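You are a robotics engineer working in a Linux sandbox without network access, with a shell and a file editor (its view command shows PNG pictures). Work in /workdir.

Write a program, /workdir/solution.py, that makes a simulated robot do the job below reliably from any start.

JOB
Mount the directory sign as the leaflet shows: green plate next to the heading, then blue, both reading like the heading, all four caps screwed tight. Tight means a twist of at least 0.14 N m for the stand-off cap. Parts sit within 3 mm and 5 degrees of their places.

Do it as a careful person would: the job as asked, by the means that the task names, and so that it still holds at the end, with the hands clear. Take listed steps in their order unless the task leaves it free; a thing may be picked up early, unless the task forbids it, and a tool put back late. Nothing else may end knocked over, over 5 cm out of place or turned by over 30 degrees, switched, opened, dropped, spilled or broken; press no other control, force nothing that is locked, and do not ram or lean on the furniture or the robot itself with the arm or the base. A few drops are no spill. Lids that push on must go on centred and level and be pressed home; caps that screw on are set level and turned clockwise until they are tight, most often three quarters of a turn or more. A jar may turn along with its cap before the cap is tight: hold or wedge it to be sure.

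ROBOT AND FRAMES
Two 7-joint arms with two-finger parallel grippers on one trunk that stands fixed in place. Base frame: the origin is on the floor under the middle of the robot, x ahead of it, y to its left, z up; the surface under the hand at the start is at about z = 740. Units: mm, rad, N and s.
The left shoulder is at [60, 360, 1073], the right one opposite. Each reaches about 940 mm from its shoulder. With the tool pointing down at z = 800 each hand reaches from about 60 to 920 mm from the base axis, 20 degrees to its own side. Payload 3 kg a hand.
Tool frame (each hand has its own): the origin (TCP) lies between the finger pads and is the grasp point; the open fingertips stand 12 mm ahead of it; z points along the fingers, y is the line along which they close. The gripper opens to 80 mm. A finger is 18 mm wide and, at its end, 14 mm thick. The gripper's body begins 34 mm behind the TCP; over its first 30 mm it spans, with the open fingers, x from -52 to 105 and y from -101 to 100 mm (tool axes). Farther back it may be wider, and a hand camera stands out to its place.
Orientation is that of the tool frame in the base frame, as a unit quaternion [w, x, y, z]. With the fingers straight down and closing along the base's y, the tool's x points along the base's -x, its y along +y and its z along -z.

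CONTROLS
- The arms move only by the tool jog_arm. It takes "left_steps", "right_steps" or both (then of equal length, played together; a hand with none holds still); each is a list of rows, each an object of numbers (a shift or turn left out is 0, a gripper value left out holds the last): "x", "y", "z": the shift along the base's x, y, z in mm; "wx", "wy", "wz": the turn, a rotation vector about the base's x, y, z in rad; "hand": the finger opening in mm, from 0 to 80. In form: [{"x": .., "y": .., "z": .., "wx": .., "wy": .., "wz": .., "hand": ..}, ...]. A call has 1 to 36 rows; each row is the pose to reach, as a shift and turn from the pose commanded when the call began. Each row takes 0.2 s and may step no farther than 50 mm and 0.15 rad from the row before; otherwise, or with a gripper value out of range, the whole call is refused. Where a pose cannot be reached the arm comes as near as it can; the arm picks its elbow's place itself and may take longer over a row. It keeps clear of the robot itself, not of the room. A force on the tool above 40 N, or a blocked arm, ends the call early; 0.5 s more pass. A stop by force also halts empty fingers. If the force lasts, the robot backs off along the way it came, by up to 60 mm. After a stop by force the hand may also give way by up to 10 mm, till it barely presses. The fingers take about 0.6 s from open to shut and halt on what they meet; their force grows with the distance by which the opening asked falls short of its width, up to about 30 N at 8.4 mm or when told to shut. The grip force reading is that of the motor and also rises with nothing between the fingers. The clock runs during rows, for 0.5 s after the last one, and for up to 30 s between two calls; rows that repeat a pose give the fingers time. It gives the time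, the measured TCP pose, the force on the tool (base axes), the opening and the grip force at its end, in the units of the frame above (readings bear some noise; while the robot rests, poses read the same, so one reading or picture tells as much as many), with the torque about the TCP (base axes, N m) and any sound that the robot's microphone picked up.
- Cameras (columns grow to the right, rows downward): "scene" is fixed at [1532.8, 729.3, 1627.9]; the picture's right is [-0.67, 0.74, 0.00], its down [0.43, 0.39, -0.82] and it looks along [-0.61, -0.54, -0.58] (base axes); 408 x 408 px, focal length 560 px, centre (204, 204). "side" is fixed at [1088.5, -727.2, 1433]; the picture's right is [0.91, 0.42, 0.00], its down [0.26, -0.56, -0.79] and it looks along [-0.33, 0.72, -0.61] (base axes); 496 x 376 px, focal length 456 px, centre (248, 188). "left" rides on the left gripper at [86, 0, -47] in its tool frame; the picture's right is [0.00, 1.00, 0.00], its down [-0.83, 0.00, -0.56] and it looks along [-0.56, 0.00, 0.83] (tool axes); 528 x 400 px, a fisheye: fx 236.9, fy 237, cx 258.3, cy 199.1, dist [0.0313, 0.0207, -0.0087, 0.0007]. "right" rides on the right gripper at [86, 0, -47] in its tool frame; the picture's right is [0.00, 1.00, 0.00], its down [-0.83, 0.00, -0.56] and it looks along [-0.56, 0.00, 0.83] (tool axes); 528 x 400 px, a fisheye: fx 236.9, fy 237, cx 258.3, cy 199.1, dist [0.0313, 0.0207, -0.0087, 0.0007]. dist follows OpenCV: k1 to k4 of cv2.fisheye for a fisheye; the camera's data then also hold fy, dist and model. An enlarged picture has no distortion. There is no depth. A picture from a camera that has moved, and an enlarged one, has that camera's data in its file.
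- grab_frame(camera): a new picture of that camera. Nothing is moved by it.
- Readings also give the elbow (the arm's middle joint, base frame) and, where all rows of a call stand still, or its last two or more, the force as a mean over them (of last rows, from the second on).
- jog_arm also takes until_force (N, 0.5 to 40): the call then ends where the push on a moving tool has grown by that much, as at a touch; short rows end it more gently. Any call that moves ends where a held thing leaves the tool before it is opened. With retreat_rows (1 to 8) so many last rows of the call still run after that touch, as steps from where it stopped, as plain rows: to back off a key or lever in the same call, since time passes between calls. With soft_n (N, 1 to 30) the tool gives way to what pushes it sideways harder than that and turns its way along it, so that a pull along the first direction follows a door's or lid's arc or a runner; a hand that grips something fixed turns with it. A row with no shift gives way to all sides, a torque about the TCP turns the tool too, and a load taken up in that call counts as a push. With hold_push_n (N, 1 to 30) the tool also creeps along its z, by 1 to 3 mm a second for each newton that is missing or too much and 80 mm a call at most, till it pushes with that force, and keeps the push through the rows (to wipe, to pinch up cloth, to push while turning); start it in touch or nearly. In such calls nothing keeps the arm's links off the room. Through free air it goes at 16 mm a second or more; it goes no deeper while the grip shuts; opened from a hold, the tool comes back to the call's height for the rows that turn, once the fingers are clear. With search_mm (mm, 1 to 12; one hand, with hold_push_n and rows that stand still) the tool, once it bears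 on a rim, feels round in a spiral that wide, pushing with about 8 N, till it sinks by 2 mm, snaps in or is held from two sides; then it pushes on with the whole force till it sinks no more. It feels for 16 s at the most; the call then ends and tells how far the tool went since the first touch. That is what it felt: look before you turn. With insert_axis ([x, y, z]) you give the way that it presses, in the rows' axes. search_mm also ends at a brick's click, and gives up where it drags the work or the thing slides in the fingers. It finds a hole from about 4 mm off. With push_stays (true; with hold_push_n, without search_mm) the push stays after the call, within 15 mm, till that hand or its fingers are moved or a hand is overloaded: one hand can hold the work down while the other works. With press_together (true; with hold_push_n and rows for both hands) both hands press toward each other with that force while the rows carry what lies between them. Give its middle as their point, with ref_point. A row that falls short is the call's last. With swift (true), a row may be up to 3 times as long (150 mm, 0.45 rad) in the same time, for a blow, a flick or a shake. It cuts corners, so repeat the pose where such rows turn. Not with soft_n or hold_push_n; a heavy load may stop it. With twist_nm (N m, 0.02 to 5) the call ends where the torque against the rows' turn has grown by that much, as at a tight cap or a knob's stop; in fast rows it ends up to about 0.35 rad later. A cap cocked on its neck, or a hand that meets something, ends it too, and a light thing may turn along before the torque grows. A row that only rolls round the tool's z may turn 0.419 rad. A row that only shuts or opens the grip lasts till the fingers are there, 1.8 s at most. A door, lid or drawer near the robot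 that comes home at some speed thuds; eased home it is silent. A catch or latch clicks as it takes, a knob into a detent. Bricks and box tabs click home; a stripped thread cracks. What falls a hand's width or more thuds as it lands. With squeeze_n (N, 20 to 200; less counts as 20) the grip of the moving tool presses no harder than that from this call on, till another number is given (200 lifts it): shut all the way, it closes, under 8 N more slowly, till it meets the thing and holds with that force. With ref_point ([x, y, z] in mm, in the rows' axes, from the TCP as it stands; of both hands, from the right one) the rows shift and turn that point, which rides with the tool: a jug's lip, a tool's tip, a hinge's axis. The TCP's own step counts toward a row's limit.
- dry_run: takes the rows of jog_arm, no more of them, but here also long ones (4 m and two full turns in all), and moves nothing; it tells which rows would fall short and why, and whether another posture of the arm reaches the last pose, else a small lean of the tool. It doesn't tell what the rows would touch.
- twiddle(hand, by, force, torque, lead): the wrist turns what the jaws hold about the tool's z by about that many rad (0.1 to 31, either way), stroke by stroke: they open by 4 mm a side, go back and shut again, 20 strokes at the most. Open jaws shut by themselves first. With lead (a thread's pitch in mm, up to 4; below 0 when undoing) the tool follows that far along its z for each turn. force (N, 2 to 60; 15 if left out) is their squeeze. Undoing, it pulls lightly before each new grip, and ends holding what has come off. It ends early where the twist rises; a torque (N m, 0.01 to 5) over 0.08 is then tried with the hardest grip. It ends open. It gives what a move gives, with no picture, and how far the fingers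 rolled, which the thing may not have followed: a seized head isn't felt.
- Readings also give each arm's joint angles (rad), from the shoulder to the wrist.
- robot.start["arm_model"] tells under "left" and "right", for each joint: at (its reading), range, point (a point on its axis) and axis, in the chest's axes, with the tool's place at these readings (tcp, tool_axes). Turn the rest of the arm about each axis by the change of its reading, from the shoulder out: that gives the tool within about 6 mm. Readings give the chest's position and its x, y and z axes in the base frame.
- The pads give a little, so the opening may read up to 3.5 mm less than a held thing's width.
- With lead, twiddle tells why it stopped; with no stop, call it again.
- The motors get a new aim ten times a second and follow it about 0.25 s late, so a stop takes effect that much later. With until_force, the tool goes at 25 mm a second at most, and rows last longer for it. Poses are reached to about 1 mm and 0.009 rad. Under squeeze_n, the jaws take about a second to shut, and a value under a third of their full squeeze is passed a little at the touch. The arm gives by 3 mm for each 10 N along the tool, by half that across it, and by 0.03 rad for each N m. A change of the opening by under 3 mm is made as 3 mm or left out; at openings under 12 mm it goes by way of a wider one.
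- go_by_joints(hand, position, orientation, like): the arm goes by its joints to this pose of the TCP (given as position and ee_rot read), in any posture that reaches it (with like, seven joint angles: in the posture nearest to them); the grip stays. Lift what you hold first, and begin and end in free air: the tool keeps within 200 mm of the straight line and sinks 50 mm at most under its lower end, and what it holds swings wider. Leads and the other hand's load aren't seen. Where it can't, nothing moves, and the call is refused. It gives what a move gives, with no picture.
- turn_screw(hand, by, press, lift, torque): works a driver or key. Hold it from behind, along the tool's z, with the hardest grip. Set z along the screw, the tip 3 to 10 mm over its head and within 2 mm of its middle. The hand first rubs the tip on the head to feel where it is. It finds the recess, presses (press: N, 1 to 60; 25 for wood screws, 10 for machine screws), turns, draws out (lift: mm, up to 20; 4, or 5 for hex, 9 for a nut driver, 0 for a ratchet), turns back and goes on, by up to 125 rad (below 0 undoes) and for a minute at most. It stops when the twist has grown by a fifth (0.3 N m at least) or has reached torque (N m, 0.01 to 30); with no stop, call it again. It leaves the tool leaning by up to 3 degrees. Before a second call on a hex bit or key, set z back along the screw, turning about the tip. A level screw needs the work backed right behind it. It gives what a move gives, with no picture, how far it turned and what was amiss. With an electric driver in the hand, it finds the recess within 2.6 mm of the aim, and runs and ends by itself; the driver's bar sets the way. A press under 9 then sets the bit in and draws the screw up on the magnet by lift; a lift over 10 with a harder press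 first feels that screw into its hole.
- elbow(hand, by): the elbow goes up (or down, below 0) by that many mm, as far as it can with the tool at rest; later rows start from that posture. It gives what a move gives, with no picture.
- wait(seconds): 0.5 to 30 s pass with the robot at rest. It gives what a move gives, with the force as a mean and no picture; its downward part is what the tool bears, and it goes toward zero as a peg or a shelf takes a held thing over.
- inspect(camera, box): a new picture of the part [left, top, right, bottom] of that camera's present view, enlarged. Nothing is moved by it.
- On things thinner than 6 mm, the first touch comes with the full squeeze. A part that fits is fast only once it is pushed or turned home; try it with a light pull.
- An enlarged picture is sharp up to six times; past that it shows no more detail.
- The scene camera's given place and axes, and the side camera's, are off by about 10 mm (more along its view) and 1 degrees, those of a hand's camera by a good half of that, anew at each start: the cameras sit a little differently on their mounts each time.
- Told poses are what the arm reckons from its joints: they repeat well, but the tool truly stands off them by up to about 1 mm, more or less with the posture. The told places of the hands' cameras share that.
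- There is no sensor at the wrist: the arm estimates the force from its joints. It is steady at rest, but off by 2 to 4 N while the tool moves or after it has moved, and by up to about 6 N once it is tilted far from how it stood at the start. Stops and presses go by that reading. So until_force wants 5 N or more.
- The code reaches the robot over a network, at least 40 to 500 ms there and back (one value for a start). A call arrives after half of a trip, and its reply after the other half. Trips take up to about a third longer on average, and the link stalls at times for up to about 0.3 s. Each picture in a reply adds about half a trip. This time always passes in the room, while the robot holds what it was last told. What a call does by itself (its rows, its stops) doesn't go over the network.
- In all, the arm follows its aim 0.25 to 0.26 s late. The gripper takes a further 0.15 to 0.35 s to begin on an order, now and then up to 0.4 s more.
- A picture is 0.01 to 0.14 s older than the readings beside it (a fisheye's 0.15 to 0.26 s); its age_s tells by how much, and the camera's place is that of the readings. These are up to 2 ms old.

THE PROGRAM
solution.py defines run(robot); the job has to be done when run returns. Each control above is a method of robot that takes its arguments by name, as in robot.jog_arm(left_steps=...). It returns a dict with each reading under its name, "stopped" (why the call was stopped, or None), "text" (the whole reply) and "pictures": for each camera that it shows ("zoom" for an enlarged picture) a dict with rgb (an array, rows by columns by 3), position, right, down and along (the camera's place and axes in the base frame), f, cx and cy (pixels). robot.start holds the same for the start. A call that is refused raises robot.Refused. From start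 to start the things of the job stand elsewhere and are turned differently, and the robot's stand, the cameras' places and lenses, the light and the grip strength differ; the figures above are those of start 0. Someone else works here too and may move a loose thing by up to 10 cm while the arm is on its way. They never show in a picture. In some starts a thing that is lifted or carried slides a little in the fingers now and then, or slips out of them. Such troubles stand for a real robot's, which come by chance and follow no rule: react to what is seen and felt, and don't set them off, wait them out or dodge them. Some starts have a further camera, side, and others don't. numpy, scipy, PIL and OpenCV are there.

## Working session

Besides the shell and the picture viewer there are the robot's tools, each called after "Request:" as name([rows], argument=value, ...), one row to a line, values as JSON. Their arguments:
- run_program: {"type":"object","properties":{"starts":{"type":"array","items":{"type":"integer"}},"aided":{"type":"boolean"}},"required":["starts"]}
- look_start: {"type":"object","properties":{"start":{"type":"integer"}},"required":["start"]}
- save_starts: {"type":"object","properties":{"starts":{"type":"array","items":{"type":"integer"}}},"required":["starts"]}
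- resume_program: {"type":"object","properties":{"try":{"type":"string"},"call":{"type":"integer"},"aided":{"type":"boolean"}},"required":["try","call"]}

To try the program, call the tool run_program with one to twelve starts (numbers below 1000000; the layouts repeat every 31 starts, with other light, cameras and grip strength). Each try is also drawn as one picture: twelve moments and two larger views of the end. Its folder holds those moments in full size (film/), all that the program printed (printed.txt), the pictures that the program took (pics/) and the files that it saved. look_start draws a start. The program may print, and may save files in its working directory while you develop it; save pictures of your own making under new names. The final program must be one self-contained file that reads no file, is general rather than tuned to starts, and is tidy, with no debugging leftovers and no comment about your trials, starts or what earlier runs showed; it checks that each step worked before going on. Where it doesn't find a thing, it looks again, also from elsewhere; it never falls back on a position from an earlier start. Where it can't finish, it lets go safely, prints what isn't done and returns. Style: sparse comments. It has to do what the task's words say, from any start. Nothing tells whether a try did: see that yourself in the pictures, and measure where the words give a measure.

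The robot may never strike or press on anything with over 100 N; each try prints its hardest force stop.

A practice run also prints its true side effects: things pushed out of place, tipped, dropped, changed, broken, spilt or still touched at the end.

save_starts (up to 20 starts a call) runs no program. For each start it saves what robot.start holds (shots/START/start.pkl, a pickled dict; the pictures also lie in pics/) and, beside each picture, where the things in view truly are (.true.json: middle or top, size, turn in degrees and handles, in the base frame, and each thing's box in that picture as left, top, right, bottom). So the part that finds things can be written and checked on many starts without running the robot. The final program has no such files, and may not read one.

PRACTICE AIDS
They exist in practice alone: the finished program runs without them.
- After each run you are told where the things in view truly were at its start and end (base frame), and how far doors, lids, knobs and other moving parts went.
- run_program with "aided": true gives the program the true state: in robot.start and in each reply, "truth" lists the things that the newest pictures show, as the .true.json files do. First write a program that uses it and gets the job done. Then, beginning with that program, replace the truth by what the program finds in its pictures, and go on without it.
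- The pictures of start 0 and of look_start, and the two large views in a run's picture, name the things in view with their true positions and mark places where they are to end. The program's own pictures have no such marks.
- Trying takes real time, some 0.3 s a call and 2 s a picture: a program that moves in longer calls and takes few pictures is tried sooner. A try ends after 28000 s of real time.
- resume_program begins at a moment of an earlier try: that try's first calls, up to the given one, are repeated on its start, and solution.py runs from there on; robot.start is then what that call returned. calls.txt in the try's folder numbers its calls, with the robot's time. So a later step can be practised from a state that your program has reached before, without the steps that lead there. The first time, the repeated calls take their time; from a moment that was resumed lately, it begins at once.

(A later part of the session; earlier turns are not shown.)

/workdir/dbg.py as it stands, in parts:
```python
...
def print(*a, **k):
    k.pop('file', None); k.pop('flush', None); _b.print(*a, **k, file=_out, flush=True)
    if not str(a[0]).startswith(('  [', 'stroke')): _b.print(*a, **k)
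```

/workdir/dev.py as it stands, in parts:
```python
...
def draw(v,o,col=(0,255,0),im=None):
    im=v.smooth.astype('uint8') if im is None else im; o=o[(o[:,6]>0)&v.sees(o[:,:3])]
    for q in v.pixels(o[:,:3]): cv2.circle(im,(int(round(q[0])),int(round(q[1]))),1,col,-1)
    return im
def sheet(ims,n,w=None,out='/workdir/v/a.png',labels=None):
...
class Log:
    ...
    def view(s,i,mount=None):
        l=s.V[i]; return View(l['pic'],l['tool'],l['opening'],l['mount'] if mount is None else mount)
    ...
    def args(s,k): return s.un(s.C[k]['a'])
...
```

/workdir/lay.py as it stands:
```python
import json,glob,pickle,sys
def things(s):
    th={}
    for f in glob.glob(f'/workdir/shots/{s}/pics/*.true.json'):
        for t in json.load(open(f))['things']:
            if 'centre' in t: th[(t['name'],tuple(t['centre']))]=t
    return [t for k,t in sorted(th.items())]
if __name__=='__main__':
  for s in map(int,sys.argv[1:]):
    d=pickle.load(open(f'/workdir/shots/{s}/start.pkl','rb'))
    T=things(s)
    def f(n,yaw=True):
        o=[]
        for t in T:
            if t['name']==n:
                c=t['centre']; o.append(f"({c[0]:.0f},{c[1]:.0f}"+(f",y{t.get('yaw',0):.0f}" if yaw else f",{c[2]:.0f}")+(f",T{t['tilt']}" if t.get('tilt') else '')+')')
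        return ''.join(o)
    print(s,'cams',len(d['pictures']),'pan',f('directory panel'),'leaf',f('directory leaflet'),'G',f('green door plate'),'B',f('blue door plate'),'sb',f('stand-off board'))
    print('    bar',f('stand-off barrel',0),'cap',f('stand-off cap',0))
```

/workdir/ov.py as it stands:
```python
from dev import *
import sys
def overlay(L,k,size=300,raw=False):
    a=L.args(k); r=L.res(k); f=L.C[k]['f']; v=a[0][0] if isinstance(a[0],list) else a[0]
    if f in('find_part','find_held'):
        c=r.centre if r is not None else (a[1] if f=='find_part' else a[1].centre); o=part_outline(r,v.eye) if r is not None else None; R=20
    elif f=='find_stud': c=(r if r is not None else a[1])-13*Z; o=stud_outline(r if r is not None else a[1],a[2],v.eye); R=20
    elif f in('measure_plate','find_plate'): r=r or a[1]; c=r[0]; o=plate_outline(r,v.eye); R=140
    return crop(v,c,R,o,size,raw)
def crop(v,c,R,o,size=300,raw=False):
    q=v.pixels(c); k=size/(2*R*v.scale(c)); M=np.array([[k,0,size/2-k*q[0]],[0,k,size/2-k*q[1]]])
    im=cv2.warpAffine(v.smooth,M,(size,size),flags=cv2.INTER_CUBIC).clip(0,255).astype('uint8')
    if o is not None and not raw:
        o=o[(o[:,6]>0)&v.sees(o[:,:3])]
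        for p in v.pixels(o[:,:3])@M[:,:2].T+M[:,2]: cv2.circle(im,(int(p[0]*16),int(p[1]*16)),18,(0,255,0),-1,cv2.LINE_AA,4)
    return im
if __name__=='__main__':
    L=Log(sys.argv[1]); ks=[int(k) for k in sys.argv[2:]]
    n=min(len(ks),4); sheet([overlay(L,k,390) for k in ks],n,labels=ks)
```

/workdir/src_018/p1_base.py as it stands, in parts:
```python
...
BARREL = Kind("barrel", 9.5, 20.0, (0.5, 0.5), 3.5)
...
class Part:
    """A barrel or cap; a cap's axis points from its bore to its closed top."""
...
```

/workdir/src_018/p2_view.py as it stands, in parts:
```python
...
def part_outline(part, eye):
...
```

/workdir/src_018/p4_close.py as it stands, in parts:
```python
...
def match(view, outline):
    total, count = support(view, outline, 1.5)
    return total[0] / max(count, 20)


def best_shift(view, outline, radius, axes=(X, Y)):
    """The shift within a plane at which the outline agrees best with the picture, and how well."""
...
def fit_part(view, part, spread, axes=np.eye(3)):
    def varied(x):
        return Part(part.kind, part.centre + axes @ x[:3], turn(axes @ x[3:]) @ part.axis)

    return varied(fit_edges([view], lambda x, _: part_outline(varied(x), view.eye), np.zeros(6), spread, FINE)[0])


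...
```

```bash
cd /workdir && grep -v "find_plate\|turn_to\|find_leaf\|^left\|^right\|EXTRA\|stroke" runs/018_start25/trace.txt | sed 's/ ([0-9.]*s)$//; s/  */ /g; s/\[ /[/g' | grep -v "None$" | head -150 | cut -c1-260 | grep -v "lower\|grip " | head -100; python3 top.py 25 >/dev/null
```

```text
 [14 t21] #0 find_panel [0, 1, 2, 3, 4, 5] [705.03 -6.96 756.8 ] yaw -169.07 tilt 0.0 err [-1.97 -2.96 -7.2 ] tilt 0 yaw -169.0
 [24 t41] #2 fit_mount [3, 4, 5] mount [0.99 0.13 4.99 0.03 0.3 -0.26] panel [707.11 -3.19 756.8 ] -168.52
 [37 t70] #3 fit_mount [0, 1, 2] mount [-0.93 2.05 -16.19 -0.6 0.27 -0.7 ] panel [708.36 -4.74 756.8 ] -168.91
 [37 t70] #5 find_boards [0, 1, 2, 3, 4, 5] [array([699., 333.]), array([700., -275.])]
 [37 t70] #10 find_blobs [0, 1, 2, 3, 4, 5] [(899, 215), (728, 392), (758, 290), (371, 239), (344, 296), (827, 209), (659, 194), (755, 233), (539, -166), (596, 227), (539, 344), (836, 437), (326, 590), (551, 437), (557, 215), (833, 329), (488, 257), (323, 479)
 [39 t86] #11 find_part [18] cap [659.46 189.44 750.85] tilt 90.0 m 0.55 err [-101.54 -40.56 -2.15] tilt 0 yaw -5.0
 [41 t88] #12 find_part [19] barrel [655.67 189.81 749.5 ] tilt 90.0 m 0.64 err [-3.33 -1.19 0.5 ] tilt 90 yaw -178.0
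 [42 t88] #13 find_part [20] cap [761.33 228.96 753. ] tilt 0.0 m 0.81 err [0.33 -1.04 0. ] tilt 0 yaw -5.0
 [44 t91] #14 find_part [21] cap [760.84 288.83 753. ] tilt 0.0 m 0.88 err [0.84 -1.17 0. ] tilt 0 yaw 173.0
 [45 t91] #15 find_part [22] cap [839.88 212.94 753. ] tilt 0.0 m 0.90 err [0.88 -1.06 0. ] tilt 0 yaw -125.0
 [46 t91] #16 find_part [23] barrel [733.92 391.76 756. ] tilt 0.0 m 0.72 err [0.92 -1.24 0. ] tilt 0 yaw 13.0
 [48 t94] #17 find_part [24] cap [903.01 215.01 747. ] tilt 0.0 m 0.92 err [0.01 0.01 0. ] tilt 0 yaw 3.0
Trouble in finding the things: the left arm fell short of its goal.
 [68 t124] #18 find_panel [25, 26, 27, 28, 29, 30] [706.77 -5.61 756.8 ] yaw -168.77 tilt 0.0 err [-0.23 -1.61 -7.2 ] tilt 0 yaw -169.0
 [68 t124] #20 find_boards [25, 26, 27, 28, 29, 30] [array([700., 334.]), array([701., -275.])]
 [68 t124] DRAG [3, 1, 2, 0, 'green', 'blue', 0, 2, 1, 3] right 3 [-8.66 -5. 0. ] tilt 0.3 expect (699-7.7j) -167.3
 [70 t140] #21 find_stud [31] [590.04 32.37 788.8 ] shift [0.5 2.11 0. ] m 0.87
 [89 t165] #22 find_panel [32, 33, 34, 35, 36, 37] [699.64 -7.16 756.8 ] yaw -167.23 tilt 0.0 err [-0.36 -1.16 -7.2 ] tilt 0 yaw -167.0
 [89 t165] #24 find_boards [32, 33, 34, 35, 36, 37] [array([700., 334.]), array([700., -275.])]
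 [89 t165] DRAG [3, 1, 2, 0, 'green', 'blue', 0, 2, 1, 3] left 2 [0. 80. 0.] tilt 0.0 expect (716.4+56.9j) -156.4
 [91 t180] #25 find_stud [38] [794.05 74.09 788.8 ] shift [1.91 0.81 0. ] m 0.97
 [110 t207] #26 find_panel [39, 40, 41, 42, 43, 44] [716.06 55.08 756.8 ] yaw -155.44 tilt 0.0 err [-0.94 -0.92 -7.2 ] tilt 0 yaw -156.0
 [110 t207] #28 find_boards [39, 40, 41, 42, 43, 44] [array([699., 334.]), array([700., -275.])]
 [113 t223] #29 find_part [45] barrel [734.49 392.08 756. ] tilt 0.0 m 0.83 err [1.49 -0.92 0. ] tilt 0 yaw 13.0
 [120 t235] #30 find_held [46] barrel [595.91 63.76 818.07] tilt 0.4 m 0.83 err [0.91 -0.24 0.07] tilt 0 yaw -148.0
 [120 t235] #31 find_stud [46] [594.95 64.24 788.8 ] shift [1.23 1.3 0. ] m 0.85
 [125 t241] sees_on_stud barrel 3 True panel [717.8 56.02 756.8 ]
 [128 t247] #32 find_part [48] barrel [660.43 190.1 749.5 ] tilt 90.0 m 0.80 err [1.43 -0.9 0.5 ] tilt 90 yaw -178.0
 [135 t257] #33 find_held [49] barrel [660.35 250.06 787.15] tilt 8.4 m 0.65 err [0.35 1.06 -8.85] tilt 159 yaw 148.0
 [137 t259] #34 find_held [50] barrel [660.2 246.88 806.11] tilt 14.5 m 0.82 err [1.2 -0.12 3.11] tilt 163 yaw 147.0
 [139 t264] #35 find_held [51] barrel [659.89 249.43 792.01] tilt 90.7 m 0.81 err [0.89 4.43 1.01] tilt 87 yaw -177.0
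 [143 t268] #36 find_part [52] barrel [659.83 245.21 755.5 ] tilt 90.0 m 0.83 err [1.83 0.21 0.5 ] tilt 90 yaw 180.0
 [145 t271] #37 find_part [53] barrel [659.36 244.48 755.5 ] tilt 90.0 m 0.77 err [1.36 -0.52 0.5 ] tilt 90 yaw 180.0
 [147 t274] #38 find_part [54] barrel [659.8 245.78 755.5 ] tilt 90.0 m 0.79 err [1.8 0.78 0.5 ] tilt 90 yaw 180.0
 [153 t283] #39 find_held [55] MISS the barrel is not to be seen between the fingers
 [157 t288] #40 find_part [56] barrel [660.82 241.6 758.35] tilt 13.9 m 0.55 err [0.82 -2.4 2.35] tilt 180 yaw 155.0
 [159 t292] #41 find_part [57] barrel [661.58 243.87 756. ] tilt 0.0 m 0.89 err [1.58 -0.13 0. ] tilt 180 yaw 155.0
 [161 t294] #42 find_part [58] barrel [661.48 243.74 756. ] tilt 0.0 m 0.85 err [1.48 -0.26 0. ] tilt 180 yaw 155.0
 [167 t304] #43 find_held [59] barrel [628.66 -5.9 817.85] tilt 0.3 m 0.81 err [1.66 -0.9 -0.15] tilt 180 yaw 152.0
 [167 t304] #44 find_stud [59] [626.88 -4.87 788.8 ] shift [-0.17 0.37 0. ] m 0.80
 [172 t309] sees_on_stud barrel 1 True panel [718.81 57.15 756.8 ]
Trouble in mounting a barrel: no barrel is found within reach.
 [188 t330] #45 find_panel [61, 62, 63, 64, 65, 66] [716.3 55.49 756.8 ] yaw -155.43 tilt 0.0 err [-0.7 -0.51 -7.2 ] tilt 0 yaw -156.0
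 [188 t330] #47 find_boards [61, 62, 63, 64, 65, 66] [array([700., 334.]), array([701., -275.])]
 [191 t347] sees_on_stud barrel 2 False panel [716.3 55.49 756.8 ]
 [191 t347] #52 find_blobs [61, 62, 63, 64, 65, 66] [(899, 215), (758, 290), (398, 242), (407, 302), (539, -166), (830, 206), (755, 233), (539, 344), (593, 230), (776, 200), (836, 440), (554, 437), (479, 263), (500, 257), (560, 215), (323, 590), (617, -76), (8
 [198 t367] #55 find_part [70] barrel [539.63 351.02 752.62] tilt 18.7 m 0.84 err [0.63 0.02 -0.38] tilt 20 yaw 26.0
 [200 t371] #56 find_part [71] cap [840.09 212.71 753. ] tilt 0.0 m 0.89 err [1.09 -1.29 0. ] tilt 0 yaw -125.0
 [202 t376] #57 find_part [72] barrel [600.1 222.85 756. ] tilt 0.0 m 0.80 err [1.1 -1.15 0. ] tilt 0 yaw -134.0
 [205 t380] #58 find_part [73] barrel [600.74 223.73 756. ] tilt 0.0 m 0.89 err [1.74 -0.27 0. ] tilt 0 yaw -134.0
 [211 t389] #59 find_held [74] barrel [790.55 153.83 818.41] tilt 0.6 m 0.84 err [1.55 -0.17 -0.59] tilt 0 yaw -138.0
 [211 t389] #60 find_stud [74] [792.44 153.63 788.8 ] shift [2.04 0.49 0. ] m 0.96
 [216 t394] sees_on_stud barrel 2 True panel [718.12 55.47 756.8 ]
 [216 t394] DRAG [0, 'green', 'blue', 0, 2, 1, 3] right 1 [77.94 -45. 0. ] tilt 0.0 expect (775.5+33.3j) -139.3
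 [219 t406] #61 find_stud [76] [625.56 -4.43 788.8 ] shift [-1.83 1.38 0. ] m 0.86
 [238 t434] #62 find_panel [77, 78, 79, 80, 81, 82] [770.43 33.75 756.8 ] yaw -137.88 tilt 0.0 err [-0.57 -1.25 -7.2 ] tilt 0 yaw -138.0
 [238 t434] #64 find_boards [77, 78, 79, 80, 81, 82] [array([699., 334.]), array([700., -275.])]
 [238 t434] DRAG [0, 'green', 'blue', 0, 2, 1, 3] left 2 [-90. -0. 0.] tilt 0.0 expect (716.2+26.7j) -120.8
 [240 t448] #65 find_stud [83] [814.14 149.76 788.8 ] shift [2.51 0.55 0. ] m 0.86
 [260 t476] #66 find_panel [84, 85, 86, 87, 88, 89] [717.43 27.56 756.8 ] yaw -120.97 tilt 0.0 err [-0.57 -1.44 -7.2 ] tilt 0 yaw -121.0
 [260 t476] #68 find_boards [84, 85, 86, 87, 88, 89] [array([699., 334.]), array([701., -275.])]
 [263 t493] #69 find_part [90] barrel [540.55 349.98 752.65] tilt 20.2 m 0.75 err [1.55 -1.02 -0.35] tilt 20 yaw 26.0
 [269 t501] #70 find_held [91] barrel [580.95 347.82 792.49] tilt 0.4 m 0.84 err [1.95 -0.18 -0.51] tilt 1 yaw 26.0
 [273 t506] #71 find_part [92] barrel [580.01 348.19 756. ] tilt 0.0 m 0.72 err [1.01 0.19 0. ] tilt 0 yaw 26.0
 [275 t509] #72 find_part [93] barrel [580.17 347.68 756. ] tilt 0.0 m 0.81 err [1.17 -0.32 0. ] tilt 0 yaw 26.0
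 [281 t518] #73 find_held [94] barrel [789.89 110. 818.2 ] tilt 0.1 m 0.79 err [1.89 -0. 0.2 ] tilt 0 yaw 17.0
 [281 t518] #74 find_stud [94] [790.3 111.64 788.8 ] shift [1.86 0.73 0. ] m 0.76
 [286 t525] sees_on_stud barrel 0 False panel [719.29 28.3 756.8 ]
Trouble in mounting a barrel: it is not seen to be done.
 [302 t545] #75 find_panel [96, 97, 98, 99, 100, 101] [717.24 28.13 756.8 ] yaw -120.97 tilt 0.0 err [-0.76 -0.87 -7.2 ] tilt 0 yaw -121.0
 [302 t545] #77 find_boards [96, 97, 98, 99, 100, 101] [array([700., 334.]), array([701., -275.])]
 [304 t558] sees_on_stud barrel 0 False panel [717.24 28.13 756.8 ]
 [304 t558] #82 find_blobs [96, 97, 98, 99, 100, 101] [(896, 215), (758, 290), (374, 353), (830, 206), (758, 230), (365, 239), (539, -166), (836, 440), (779, 113), (323, 578), (557, 215), (551, 437), (710, -139), (833, 329), (407, 272), (569, 416), (617, -76),
 [307 t573] #83 find_part [103] cap [840.26 213.08 753. ] tilt 0.0 m 0.87 err [1.26 -0.92 0. ] tilt 0 yaw -125.0
 [314 t588] #87 find_part [107] barrel [791.15 110.98 766.8 ] tilt 0.0 m 0.76 err [2.15 -1.02 -0.2 ] tilt 0 yaw 17.0
Trouble in mounting a barrel: the left arm fell short of its goal.
 [354 t663] #95 find_panel [115, 116, 117, 118, 119, 120] [716.95 27.75 756.8 ] yaw -120.94 tilt 0.0 err [-1.05 -1.25 -7.2 ] tilt 0 yaw -121.0
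 [354 t663] #97 find_boards [115, 116, 117, 118, 119, 120] [array([701., 334.]), array([700., -275.])]
 [356 t674] sees_on_stud barrel 0 False panel [716.95 27.75 756.8 ]
 [356 t674] #102 find_blobs [115, 116, 117, 118, 119, 120] [(902, 212), (758, 290), (539, -166), (830, 206), (758, 233), (524, 218), (560, 449), (482, 257), (308, 476), (326, 491), (791, 122), (788, 101), (572, 209), (836, 440), (716, 131), (614, -76), (743, 1
 [360 t690] #103 find_part [122] cap [841.1 213.24 753. ] tilt 0.0 m 0.89 err [2.1 -0.76 0. ] tilt 0 yaw -125.0
 [373 t715] #108 find_part [127] barrel [790.55 110.84 766.8 ] tilt 0.0 m 0.71 err [1.55 -1.16 -0.2 ] tilt 0 yaw 17.0
 [374 t715] #109 find_part [128] barrel [790.15 111.4 766.8 ] tilt 0.0 m 0.72 err [1.15 -0.6 -0.2 ] tilt 0 yaw 17.0
 [390 t743] #116 find_part [135] cap [613.6 -34.14 763.8 ] tilt 0.0 m 0.37 err [-147.4 -264.14 10.8 ] tilt 0 yaw -5.0
Trouble in mounting a barrel: no barrel is found within reach.
 [405 t762] #117 find_panel [136, 137, 138, 139, 140, 141] [717.4 28.22 756.8 ] yaw -121.09 tilt 0.0 err [-0.6 -0.78 -7.2 ] tilt 0 yaw -121.0
 [405 t762] #119 find_boards [136, 137, 138, 139, 140, 141] [array([701., 333.]), array([701., -275.])]
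 [407 t773] sees_on_stud barrel 0 True panel [718.96 28.18 756.8 ]
 [411 t783] measure_panel [717.85 29.51 756.8 ] -120.61 err [-0.15 0.51 -7.2 ] tilt 0 yaw -121.0
 [413 t786] #120 measure_plate [145] [700.93 -226.61 758.84] yaw -179.64 tilt 0.3 err [0.93 0.39 -1.16] tilt 0 yaw 180.0
 [419 t796] #121 measure_plate [146] [732.72 20.32 810.34] yaw -120.95 tilt 0.3 err [-0.28 1.32 -1.66] tilt 0 yaw -121.0
 [424 t800] sees_mounted True
 [428 t804] measure_panel [712.59 21.66 756.8 ] -120.80 err [-5.41 -7.34 -7.2 ] tilt 0 yaw -121.0
 [430 t807] #122 measure_plate [150] [700.58 -322.67 759.22] yaw -179.64 tilt 0.3 err [0.58 0.33 -0.78] tilt 0 yaw 180.0
 [436 t818] #123 measure_plate [151] [663.19 51.98 810.77] yaw -120.68 tilt 0.0 err [0.19 0.98 -1.23] tilt 0 yaw -121.0
 [440 t822] #124 measure_plate [152] [662.36 50.66 809.58] yaw -120.73 tilt 0.3 err [0.36 0.66 -1.42] tilt 0 yaw -121.0
 [444 t826] #125 measure_plate [153] [662.1 50.93 809.81] yaw -120.70 tilt 0.1 err [0.1 0.93 -1.19] tilt 0 yaw -121.0
 [448 t829] #126 measure_plate [154] [662.96 50.82 810.42] yaw -121.26 tilt 0.3 err [-0.04 0.82 -0.58] tilt 0 yaw -122.0
 [452 t833] #127 measure_plate [155] [662.69 51.42 810.3 ] yaw -120.85 tilt 0.3 err [-0.31 1.42 -0.7 ] tilt 0 yaw -121.0
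 [456 t836] #128 measure_plate [156] [662.19 51.28 810.37] yaw -120.80 tilt 0.3 err [0.19 1.28 -0.63] tilt 1 yaw -121.0
```

View /workdir/v/a.png

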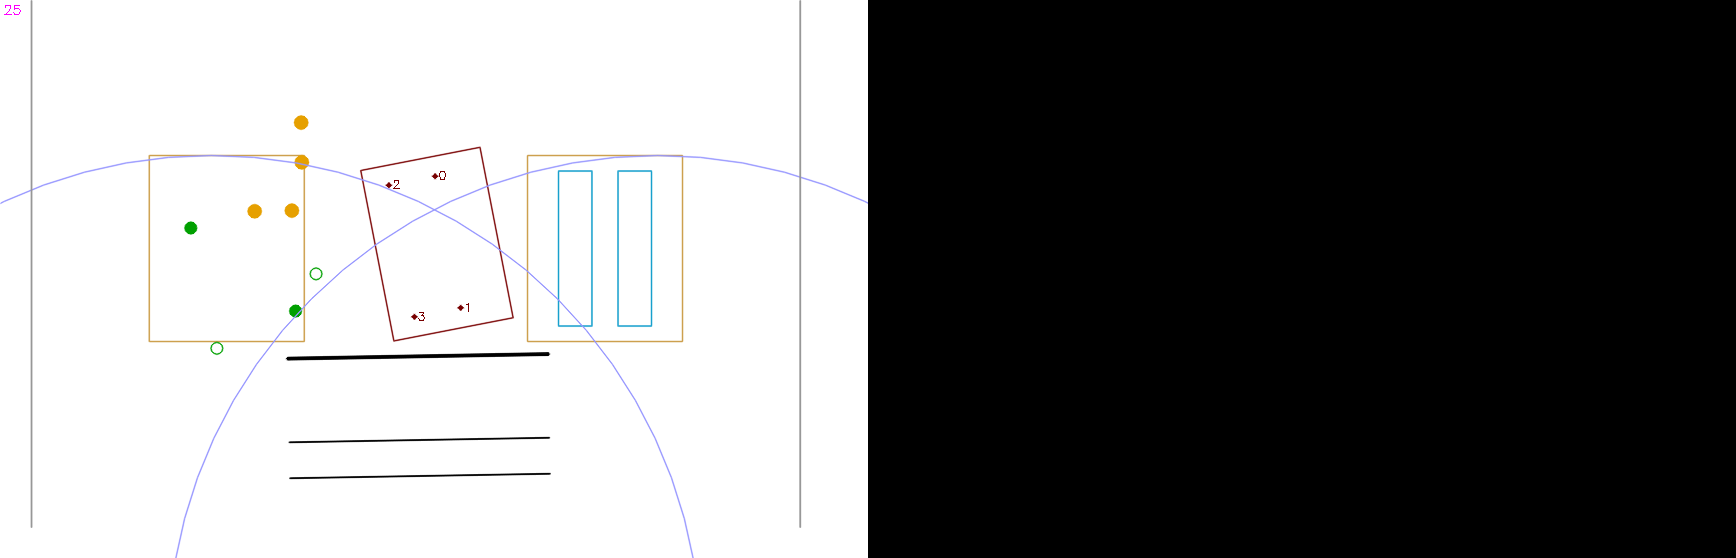

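```bash
cd /workdir && cat > t27.py <<'E'
from dev import *
import sys
L=Log(sys.argv[1]); ids=[int(a) for a in sys.argv[2:]]
ims=[]
for i in ids:
    v=L.view(i); ims.append(L.V[i]['pic']['rgb']); print(i,v.eye,v.tool[0],v.size)
sheet(ims,min(len(ims),3),w=520,labels=ids)
E
python3 t27.py 018_start25 95 102 121 148 149 151
```

```text
95 [717.14  56.14 878.72] [789.4 112.3 819.1] [528 528]
102 [607.08  25.62 872.26] [687.3  46.7 829.7] [528 528]
121 [607.07  25.6  873.45] [687.2  45.7 830.5] [528 528]
148 [679.86 -68.39 869.36] [722.7   2.4 826.3] [528 528]
149 [ 615.04 -130.92  932.76] [662.5 -63.1 890. ] [528 528]
151 [608.83 -37.87 853.16] [651.8  33.  810.1] [528 400]
```

View /workdir/v/a.png

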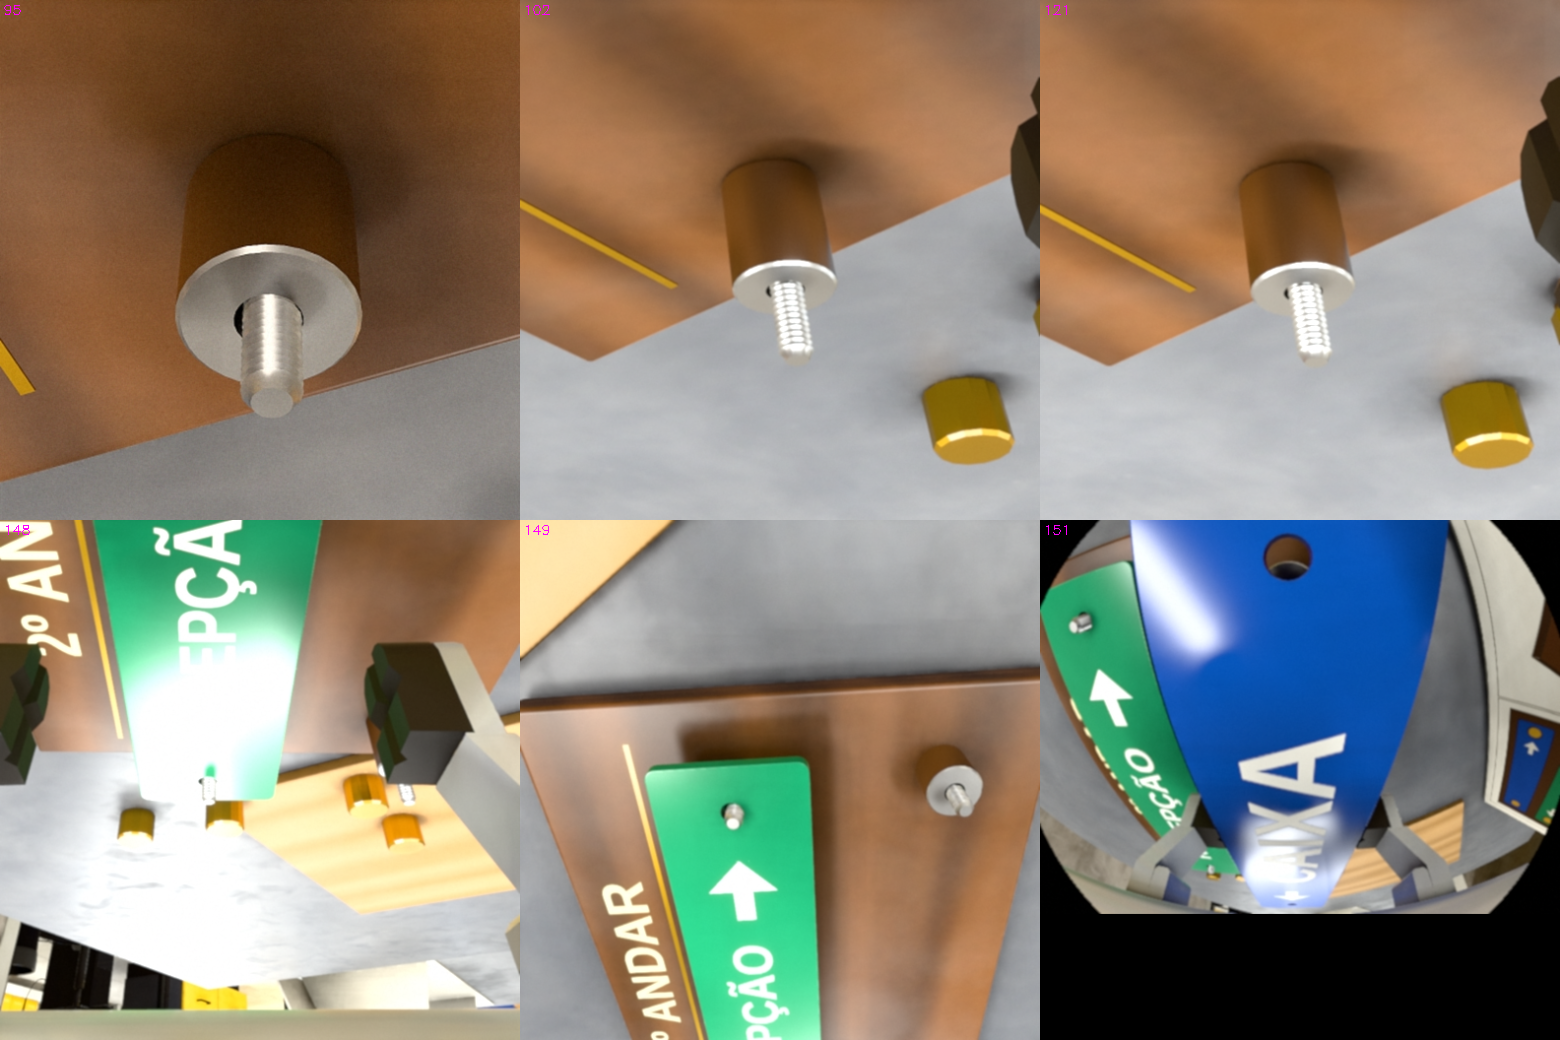

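```bash
cd /workdir && ./tr 018_start28 "Trouble" 6 0 170 | grep -v "None$" | head -70
```

```text
 [135 t225] lower short 3.0 left [687.5 294.4 764.4] yaw -1.57 F [-1.1 1.7 1.6] op 18.0 g 32.4
 [138 t228] #41 find_part [48] barrel [685.48 294.11 756. ] tilt 0.0 m 0.89 err [-1.52 1.11 0. ] tilt 180 yaw 106.0
 [140 t231] #42 find_part [49] barrel [685.41 294.07 756. ] tilt 0.0 m 0.82 err [-1.59 1.07 0. ] tilt 180 yaw 106.0
 [142 t234] lower short 0.4 left [685.1 294. 761.1] yaw -1.57 F [0. 1. -0.5] op 29.0 g 0.0
 [143 t235] grip left [685.1 293.8 761.5] yaw -1.57 F [0.5 0.5 -0.9] op 18.3 g 32.1
 [146 t240] #43 find_held [50] MISS the barrel is not to be seen between the fingers
Trouble in mounting a barrel: the barrel is not to be seen between the fingers.
 [149 t245] #44 find_held [51] MISS the barrel is not to be seen between the fingers
 [150 t248] lower short 2.0 left [708. 219. 755.4] yaw -1.57 F [-0.6 0. -0.1] op 18.3 g 31.9
 [153 t250] #45 find_part [52] barrel [705.69 220.78 750. ] tilt 0.0 m 0.80 err [-2.31 1.78 0. ] tilt 180 yaw 105.0
 [166 t268] #46 find_panel [53, 54, 55, 56, 57, 58] [679. 60.69 756.8 ] yaw -157.30 tilt 0.0 err [-2. -0.31 -7.2 ] tilt 0 yaw -157.0
 [168 t280] sees_on_stud barrel 0 False panel [679. 60.69 756.8 ]
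Trouble in mounting a barrel: the barrel is not where it was.
--
 [195 t347] lower short 0.3 left [613.3 198. 755.5] yaw 0.00 F [0.7 0.3 -0.9] op 30.2 g 0.1
 [196 t348] grip left [613.3 198.2 755.4] yaw -0.00 F [0.3 0.5 -0.6] op 18.0 g 31.4
 [199 t352] #65 find_held [70] barrel [786.42 85.79 817.42] tilt 0.4 m 0.83 err [-1.58 0.79 -0.58] tilt 180 yaw 107.0
 [199 t352] #66 find_stud [70] [785.75 86.85 788.8 ] shift [-0.1 1.64 0. ] m 0.82
 [201 t356] lower short 1.4 left [785.6 86.2 772.3] yaw 0.10 F [-1. 0.4 2.5] op 17.9 g 31.9
 [204 t358] sees_on_stud barrel 0 False panel [679.06 62.25 756.8 ]
Trouble in mounting a barrel: it is not seen to be done.
--
 [238 t428] #83 find_part [87] barrel [785.79 86.68 766.8 ] tilt 0.0 m 0.79 err [-2.21 0.68 -0.2 ] tilt 180 yaw 108.0
Trouble in mounting a barrel: no barrel is found within reach.
 [263 t467] #89 find_panel [93, 94, 95, 96, 97, 98] [679.36 61.1 756.8 ] yaw -157.27 tilt 0.0 err [-1.64 0.1 -7.2 ] tilt 0 yaw -157.0
 [265 t479] sees_on_stud barrel 0 False panel [679.36 61.1 756.8 ]
Trouble in mounting a barrel: the left arm fell short of its goal.
--
Trouble in mounting a barrel: no barrel is found within reach.
--
 [413 t755] sees_on_stud cap 0 True panel [678.33 60.87 756.8 ]
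 [414 t757] lower short 1.3 left [784.5 84.9 800.5] yaw 1.11 F [-0.2 0.3 -2.1] op 32.1 g 0.1
 [416 t759] grip left [784.8 86.1 800.4] yaw 1.11 F [0.9 -0.1 -1.6] op 20.7 g 32.1
 [419 t768] STOP stopped in row 10 (left hand): the arm was blocked (upper arm on something outside); the commanded p
 [420 t770] lower short 13.4 left [782.3 82. 811.8] yaw 0.44 F [-0.7 1.5 -1.9] op 32.7 g 0.1
 [421 t772] STOP stopped in row 4 (left hand): the arm was blocked (upper arm on something outside); the commanded po
Trouble in screwing on a cap: the fingers did not close on the thing as expected.
```

```bash
cd /workdir && ./tr 018_start24 "Trouble" 5 0 170 | grep -v "None$" | head -70
```

```text
 [149 t303] #39 find_part [52] barrel [638.35 69.53 750. ] tilt 0.0 m 0.83 err [-1.65 -0.47 0. ] tilt 0 yaw -53.0
 [153 t316] #40 find_part [53] barrel [638.67 69.38 750. ] tilt 0.0 m 0.76 err [-1.33 -0.62 0. ] tilt 0 yaw -53.0
 [155 t319] lower short 0.2 right [638.5 69.4 755.2] yaw 0.00 F [-0.3 1.8 0.6] op 30.1 g 0.1
 [156 t320] grip right [638.5 69.3 755.2] yaw 0.00 F [-0.3 1.9 0.5] op 18.2 g 30.7
 [157 t322] STOP stopped in row 2 (right hand): the held thing left the tool; the commanded pose is now the measured 
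Trouble in mounting a barrel: what was held has slipped out.
--
 [197 t410] grip left [737.8 299.3 761. ] yaw 0.00 F [1.4 1.2 1. ] op 18.2 g 30.1
 [200 t416] #54 find_held [66] barrel [677.12 69.04 786.34] tilt 0.6 m 0.85 err [-1.88 0.04 0.34] tilt 0 yaw 120.0
 [201 t419] lower short 2.3 left [678. 69.2 755.1] yaw 0.00 F [2.9 0.9 4.5] op 17.9 g 28.2
 [204 t421] #55 find_part [67] barrel [678.06 69.04 750. ] tilt 0.0 m 0.79 err [-1.94 0.04 0. ] tilt 0 yaw 113.0
Trouble in mounting a barrel: the barrel is not where it was.
--
 [453 t822] sees_on_stud cap 3 True panel [689.51 -139.89 756.8 ]
 [456 t833] #79 find_part [97] cap [716.66 239.69 753. ] tilt 0.0 m 0.77 err [-1.34 -0.31 0. ] tilt 0 yaw -109.0
 [458 t837] lower short 0.5 left [716.4 239.3 761.3] yaw -0.00 F [1.3 0.4 1.4] op 31.7 g 0.0
 [459 t838] grip left [716.2 239.4 761.1] yaw -0.00 F [1.2 0.4 1.4] op 20.8 g 33.9
 [461 t843] STOP stopped in row 10 (left hand): the held thing left the tool; the commanded pose is now the measured 
Trouble in screwing on a cap: what was held has slipped out.
--
 [596 t1093] lower short 2.1 left [797.1 208.7 763.1] yaw 0.00 F [-0.8 1.2 4. ] op 21.1 g 33.8
 [599 t1096] #97 find_part [122] cap [798.82 208.46 753. ] tilt 0.0 m 0.81 err [-1.18 0.46 0. ] tilt 0 yaw -98.0
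 [601 t1099] #98 find_part [123] cap [798.76 208.56 753. ] tilt 0.0 m 0.80 err [-1.24 0.56 0. ] tilt 0 yaw -98.0
 [603 t1102] lower short 0.7 left [799.2 209.1 761.1] yaw -0.00 F [-0.3 0. 1.1] op 32.0 g 0.1
 [604 t1104] grip left [799.1 209.1 761.2] yaw -0.00 F [-0.3 0.1 1.2] op 21.1 g 33.7
Trouble in screwing on a cap: the left arm fell short of its goal.
--
 [627 t1139] #101 find_panel [126, 127, 128, 129, 130, 131] [738.08 -113.51 756.8 ] yaw 0.01 tilt 0.0 err [-2.92 -1.51 -7.2 ] tilt 0 yaw 0.0
 [629 t1150] sees_on_stud cap 2 False panel [738.08 -113.51 756.8 ]
 [632 t1162] #105 find_part [133] cap [738.82 69.13 747. ] tilt 0.0 m 0.80 err [-2.18 0.13 0. ] tilt 0 yaw -98.0
 [634 t1165] lower short 0.5 left [738.4 69. 755.1] yaw 0.00 F [1.5 1.4 1. ] op 32.0 g 0.2
 [635 t1167] grip left [738.6 69.1 755.2] yaw 0.00 F [1.2 0.2 1.6] op 21.1 g 34.2
Trouble in screwing on a cap: the left arm fell short of its goal.
--
 [657 t1200] #108 find_panel [136, 137, 138, 139, 140, 141] [737.07 -113.5 756.8 ] yaw -0.06 tilt 0.0 err [-3.93 -1.5 -7.2 ] tilt 0 yaw 0.0
 [660 t1212] sees_on_stud cap 2 False panel [737.07 -113.5 756.8 ]
 [662 t1217] #112 find_part [143] cap [739.38 48.9 747. ] tilt 0.0 m 0.84 err [-0.62 -0.1 0. ] tilt 0 yaw -99.0
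 [664 t1221] lower short 6.0 right [742.2 47.1 760.3] yaw -0.00 F [-0.3 2.4 -1.5] op 32.0 g 0.1
 [665 t1222] lower short 21.5 right [743.5 47.6 776.4] yaw -0.00 F [1.2 2.6 0.6] op 32.0 g 0.1
Trouble in screwing on a cap: the fingers met something on their way down.
--
 [683 t1262] sees_on_stud cap 2 False panel [737.65 -113.54 756.8 ]
 [685 t1266] #117 find_part [151] cap [738.87 48.4 747. ] tilt 0.0 m 0.93 err [-1.13 -0.6 0. ] tilt 0 yaw -99.0
 [687 t1269] #118 find_part [152] cap [739.09 48.84 747. ] tilt 0.0 m 0.84 err [-0.91 -0.16 0. ] tilt 0 yaw -99.0
 [689 t1274] lower short 22.3 right [741.9 47. 777.3] yaw -0.00 F [1.1 2.7 0. ] op 32.0 g 0.0
 [690 t1275] lower short 6.5 right [742.4 47.6 760.7] yaw -0.01 F [0.6 1.9 0. ] op 32.0 g 0.1
Trouble in screwing on a cap: the fingers met something on their way down.
--
 [708 t1316] sees_on_stud cap 2 False panel [737.72 -113.54 756.8 ]
 [710 t1321] #123 find_part [160] cap [738.88 48.46 747. ] tilt 0.0 m 0.93 err [-1.12 -0.54 0. ] tilt 0 yaw -99.0
 [712 t1324] #124 find_part [161] cap [739.18 48.76 747. ] tilt 0.0 m 0.83 err [-0.82 -0.24 0. ] tilt 0 yaw -99.0
 [714 t1329] lower short 21.5 right [742.2 47.8 776.6] yaw -0.00 F [0.4 2.3 -0.7] op 32.0 g 0.1
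 [715 t1331] lower short 4.5 right [740.7 48.3 759.5] yaw 0.00 F [-0.8 2.6 0.2] op 32.0 g 0.1
Trouble in screwing on a cap: the fingers met something on their way down.
--
 [733 t1371] sees_on_stud cap 2 False panel [737.72 -113.52 756.8 ]
 [735 t1375] #129 find_part [169] cap [738.93 48.42 747. ] tilt 0.0 m 0.93 err [-1.07 -0.58 0. ] tilt 0 yaw -99.0
 [737 t1378] #130 find_part [170] cap [739.21 48.87 747. ] tilt 0.0 m 0.83 err [-0.79 -0.13 0. ] tilt 0 yaw -99.0
 [739 t1383] lower short 22.2 right [742.7 46.9 777.1] yaw -0.01 F [0.4 2.2 -1.4] op 33.0 g 0.1
 [740 t1386] lower short 21.1 right [742.7 47.3 776. ] yaw -0.00 F [0.3 2.4 -0.5] op 33.0 g 0.1
Trouble in screwing on a cap: the fingers met something on their way down.
--
 [758 t1426] sees_on_stud cap 2 False panel [737.64 -113.68 756.8 ]
 [760 t1430] #135 find_part [178] cap [738.72 48.6 747. ] tilt 0.0 m 0.93 err [-1.28 -0.4 0. ] tilt 0 yaw -99.0
 [762 t1434] #136 find_part [179] cap [739.03 48.72 747. ] tilt 0.0 m 0.81 err [-0.97 -0.28 0. ] tilt 0 yaw -99.0
 [764 t1437] lower short 2.9 right [740.2 48. 757.9] yaw -0.00 F [0.2 2.4 0.7] op 32.0 g 0.1
 [765 t1438] lower short 2.6 right [740.8 48. 757. ] yaw 0.00 F [1.1 3.5 0.1] op 32.0 g 0.1
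Trouble in screwing on a cap: the fingers met something on their way down.
--
 [783 t1479] sees_on_stud cap 2 False panel [737.51 -113.51 756.8 ]
```

```bash
cd /workdir && cat t23.py; ls runs | tr '\n' ' '; du -sh runs; python3 t27.py 018_start28 50 51 71 59 60 61
```

```text
from ov import *
from t6 import world_of
import dev
src=''.join(open(f).read() for f in sorted(glob.glob('/workdir/src/p*.py'))).replace('view.eye)) > 0.6 else None','view.eye)) > 0.0 else None').replace('    if part is None:\n        return None\n','    global M0; M0=match(view,part_outline(part,view.eye)) if part else 0\n    if part is None:\n        return None\n')
G={}; exec(compile(src,'x','exec'),G)
for run in sys.argv[1:]:
    L=Log(run); w,_=world_of(int(run.split('start')[1])); w.plates={}
    for k in L.find('find_part'):
        a=L.args(k); kinds=[G[x.name.upper()] for x in a[2]]
        r=G['find_part'](a[0],a[1],kinds,w.floor)
        T=[t for t in L.V[L.C[k]['a'][0][1]]['truth'] if t['name'] in('stand-off cap','stand-off barrel')]
        t=min(T,key=lambda t:apart(t['centre'],a[1])); d=apart(t['centre'],a[1])
        if r is None: print(run,k,'none',round(d)); continue
        if d>15 or t['tilt']>5 or G['M0']<0.72: print(run,k,'FALSE' if d>15 else 'true ',r.kind.name,r.centre.round(),'tilt',round(np.degrees(r.tilt)),t['tilt'],'m %.2f %.2f'%(G['M0'],match(a[0],G['part_outline'](r,a[0].eye))),'dist',round(np.linalg.norm(a[0].eye-r.centre)))
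003_start0 004_start0 005_start0 006_start0 006_start24 007_start0 008_start0 009_start0 010_start3 011_start44 011_start45 011_start46 011_start52 011_start53 011_start55 011_start59 011_start61 012_start3 013_start1 013_start3 014_start3 015_start0 015_start1 015_start3 015_start8 016_start0 016_start2 016_start3 016_start4 017_start2 018_start24 018_start25 018_start28 018_start9 2.1G	runs
50 [790.17 174.32 879.01] [785.4  87.9 823.4] [528 528]
51 [707.24 306.   847.11] [707.9 219.2 792.1] [528 528]
71 [697.58  77.45 876.32] [785.5  86.3 821.3] [528 528]
59 [632.23  48.94 876.41] [717.3  44.1 830.2] [528 528]
60 [620.33 243.47 856.22] [705.6 220.9 800.2] [528 528]
61 [ 394.23  165.58 1130.31] [ 482.6  165.3 1074.7] [528 400]
```

View /workdir/v/a.png

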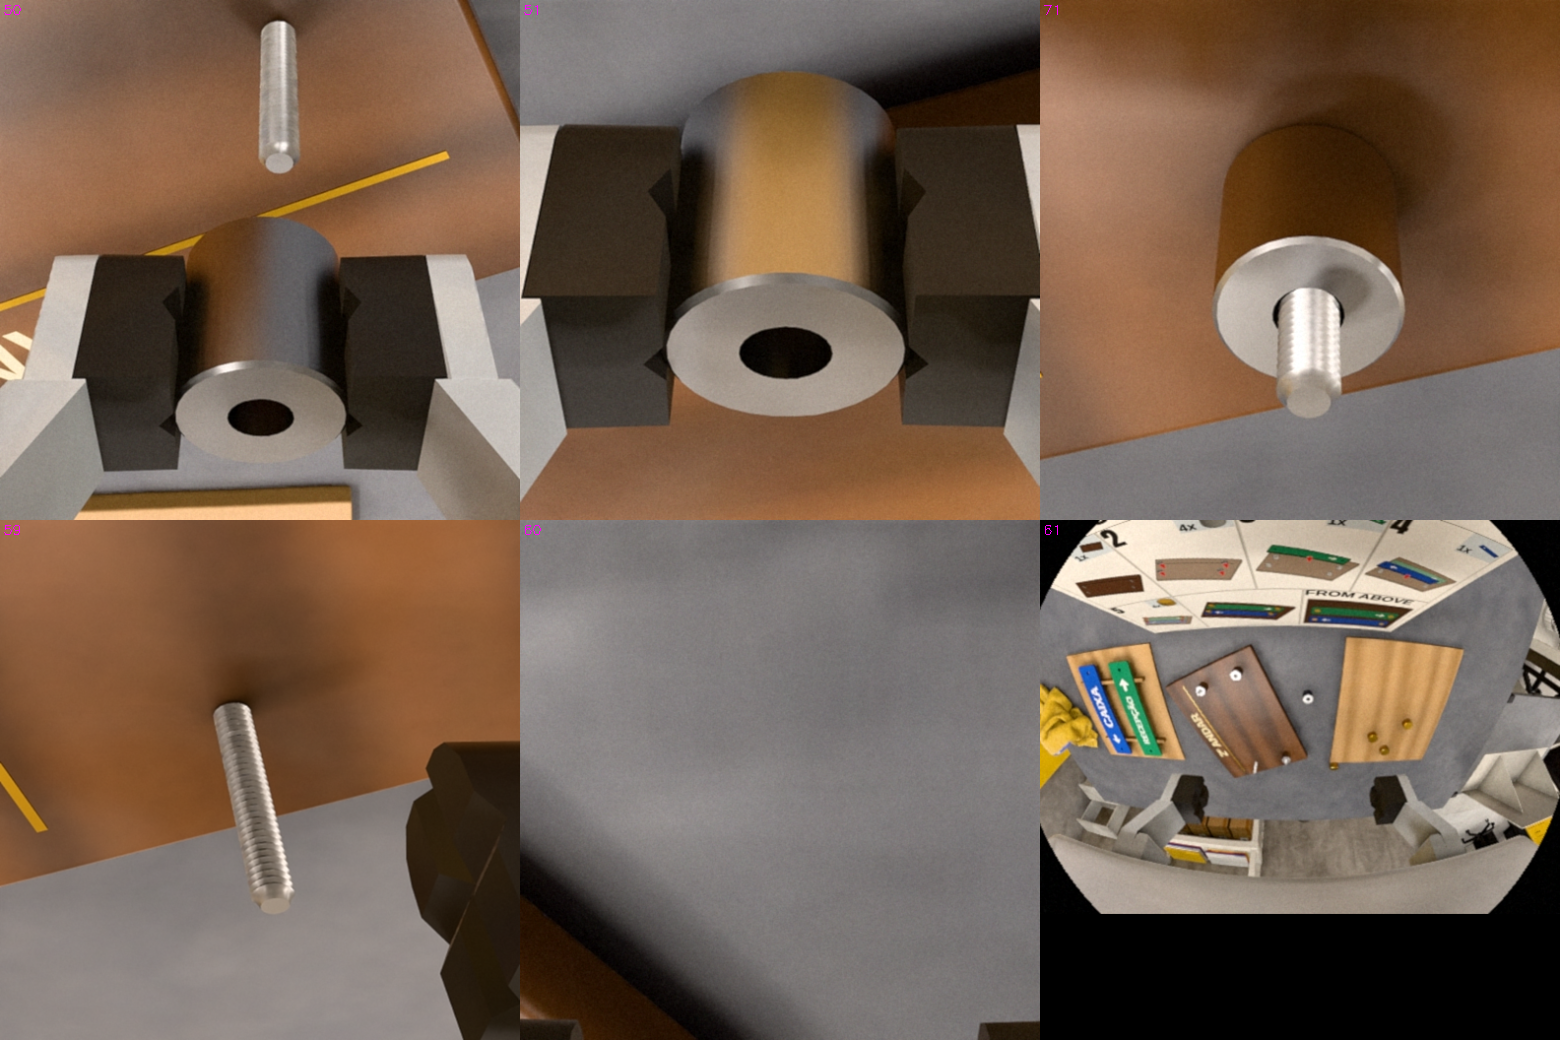

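```bash
cd /workdir && cat > t28.py <<'E'
from dev import *
L=Log('018_start28'); ims=[]
def dbg(view,guesses,radius,spread,axes=np.eye(3),plane=(X,Y)):
    im=view.smooth.astype('uint8')
    for g in guesses:
        sh,sc=best_shift(view,part_outline(g,view.eye),radius,plane); p=Part(g.kind,g.centre+sh,g.axis); f=fit_part(view,p,spread,axes)
        print(sh,round(sc,2),f.centre-g.centre,f.axis,round(match(view,part_outline(f,view.eye)),2))
    draw(view,part_outline(guesses[0],view.eye),(255,0,0),im); draw(view,part_outline(f,view.eye),(0,255,0),im); ims.append(im)
for k in (43,44):
    v,e=L.args(k); ax=v.tool[1]; print(e)
    dbg(v,[e],9,[2,.5,2,.01,.15,.01],ax,ax.T[::2])
v=L.view(71); dbg(v,[Part(BARREL,np.array([785.75,86.85,766.8]),Z)],9,[2,2,2,.1,.1,.1])
L=Log('018_start25'); 
for i in (95,102): v=L.view(i); dbg(v,[Part(BARREL,np.array([790.3,111.6,766.8]),Z)],9,[2,2,2,.1,.1,.1])
sheet(ims,3,w=520)
E
python3 t28.py
```

```text
Part(kind=Kind(name='barrel', radius=9.5, height=20.0, bevels=(0.5, 0.5), bore=3.5), centre=array([785.74,  88.17, 817.9 ]), axis=array([-0., -0.,  1.]))
[0.59 8.45 9.02] 0.26 [ 0.37 11.1  10.04] [ 0.   -0.02  1.  ] 0.23
Part(kind=Kind(name='barrel', radius=9.5, height=20.0, bevels=(0.5, 0.5), bore=3.5), centre=array([708.2 , 219.45, 786.6 ]), axis=array([0., 0., 1.]))
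[-0.01 -0.6  -0.8 ] 0.35 [-1.11 -1.36 -0.95] [0.   0.04 1.  ] 0.39
[-1.3 -0.6  0. ] 0.6 [-0.85 -0.25 -0.36] [-0.05  0.    1.  ] 0.54
[-1.3 -1.3  0. ] 0.63 [-1.54 -1.2   0.44] [-0.02 -0.02  1.  ] 0.52
[-3.4  0.1  0. ] 0.5 [-2.82  0.46 -0.37] [-0.03 -0.01  1.  ] 0.54
```

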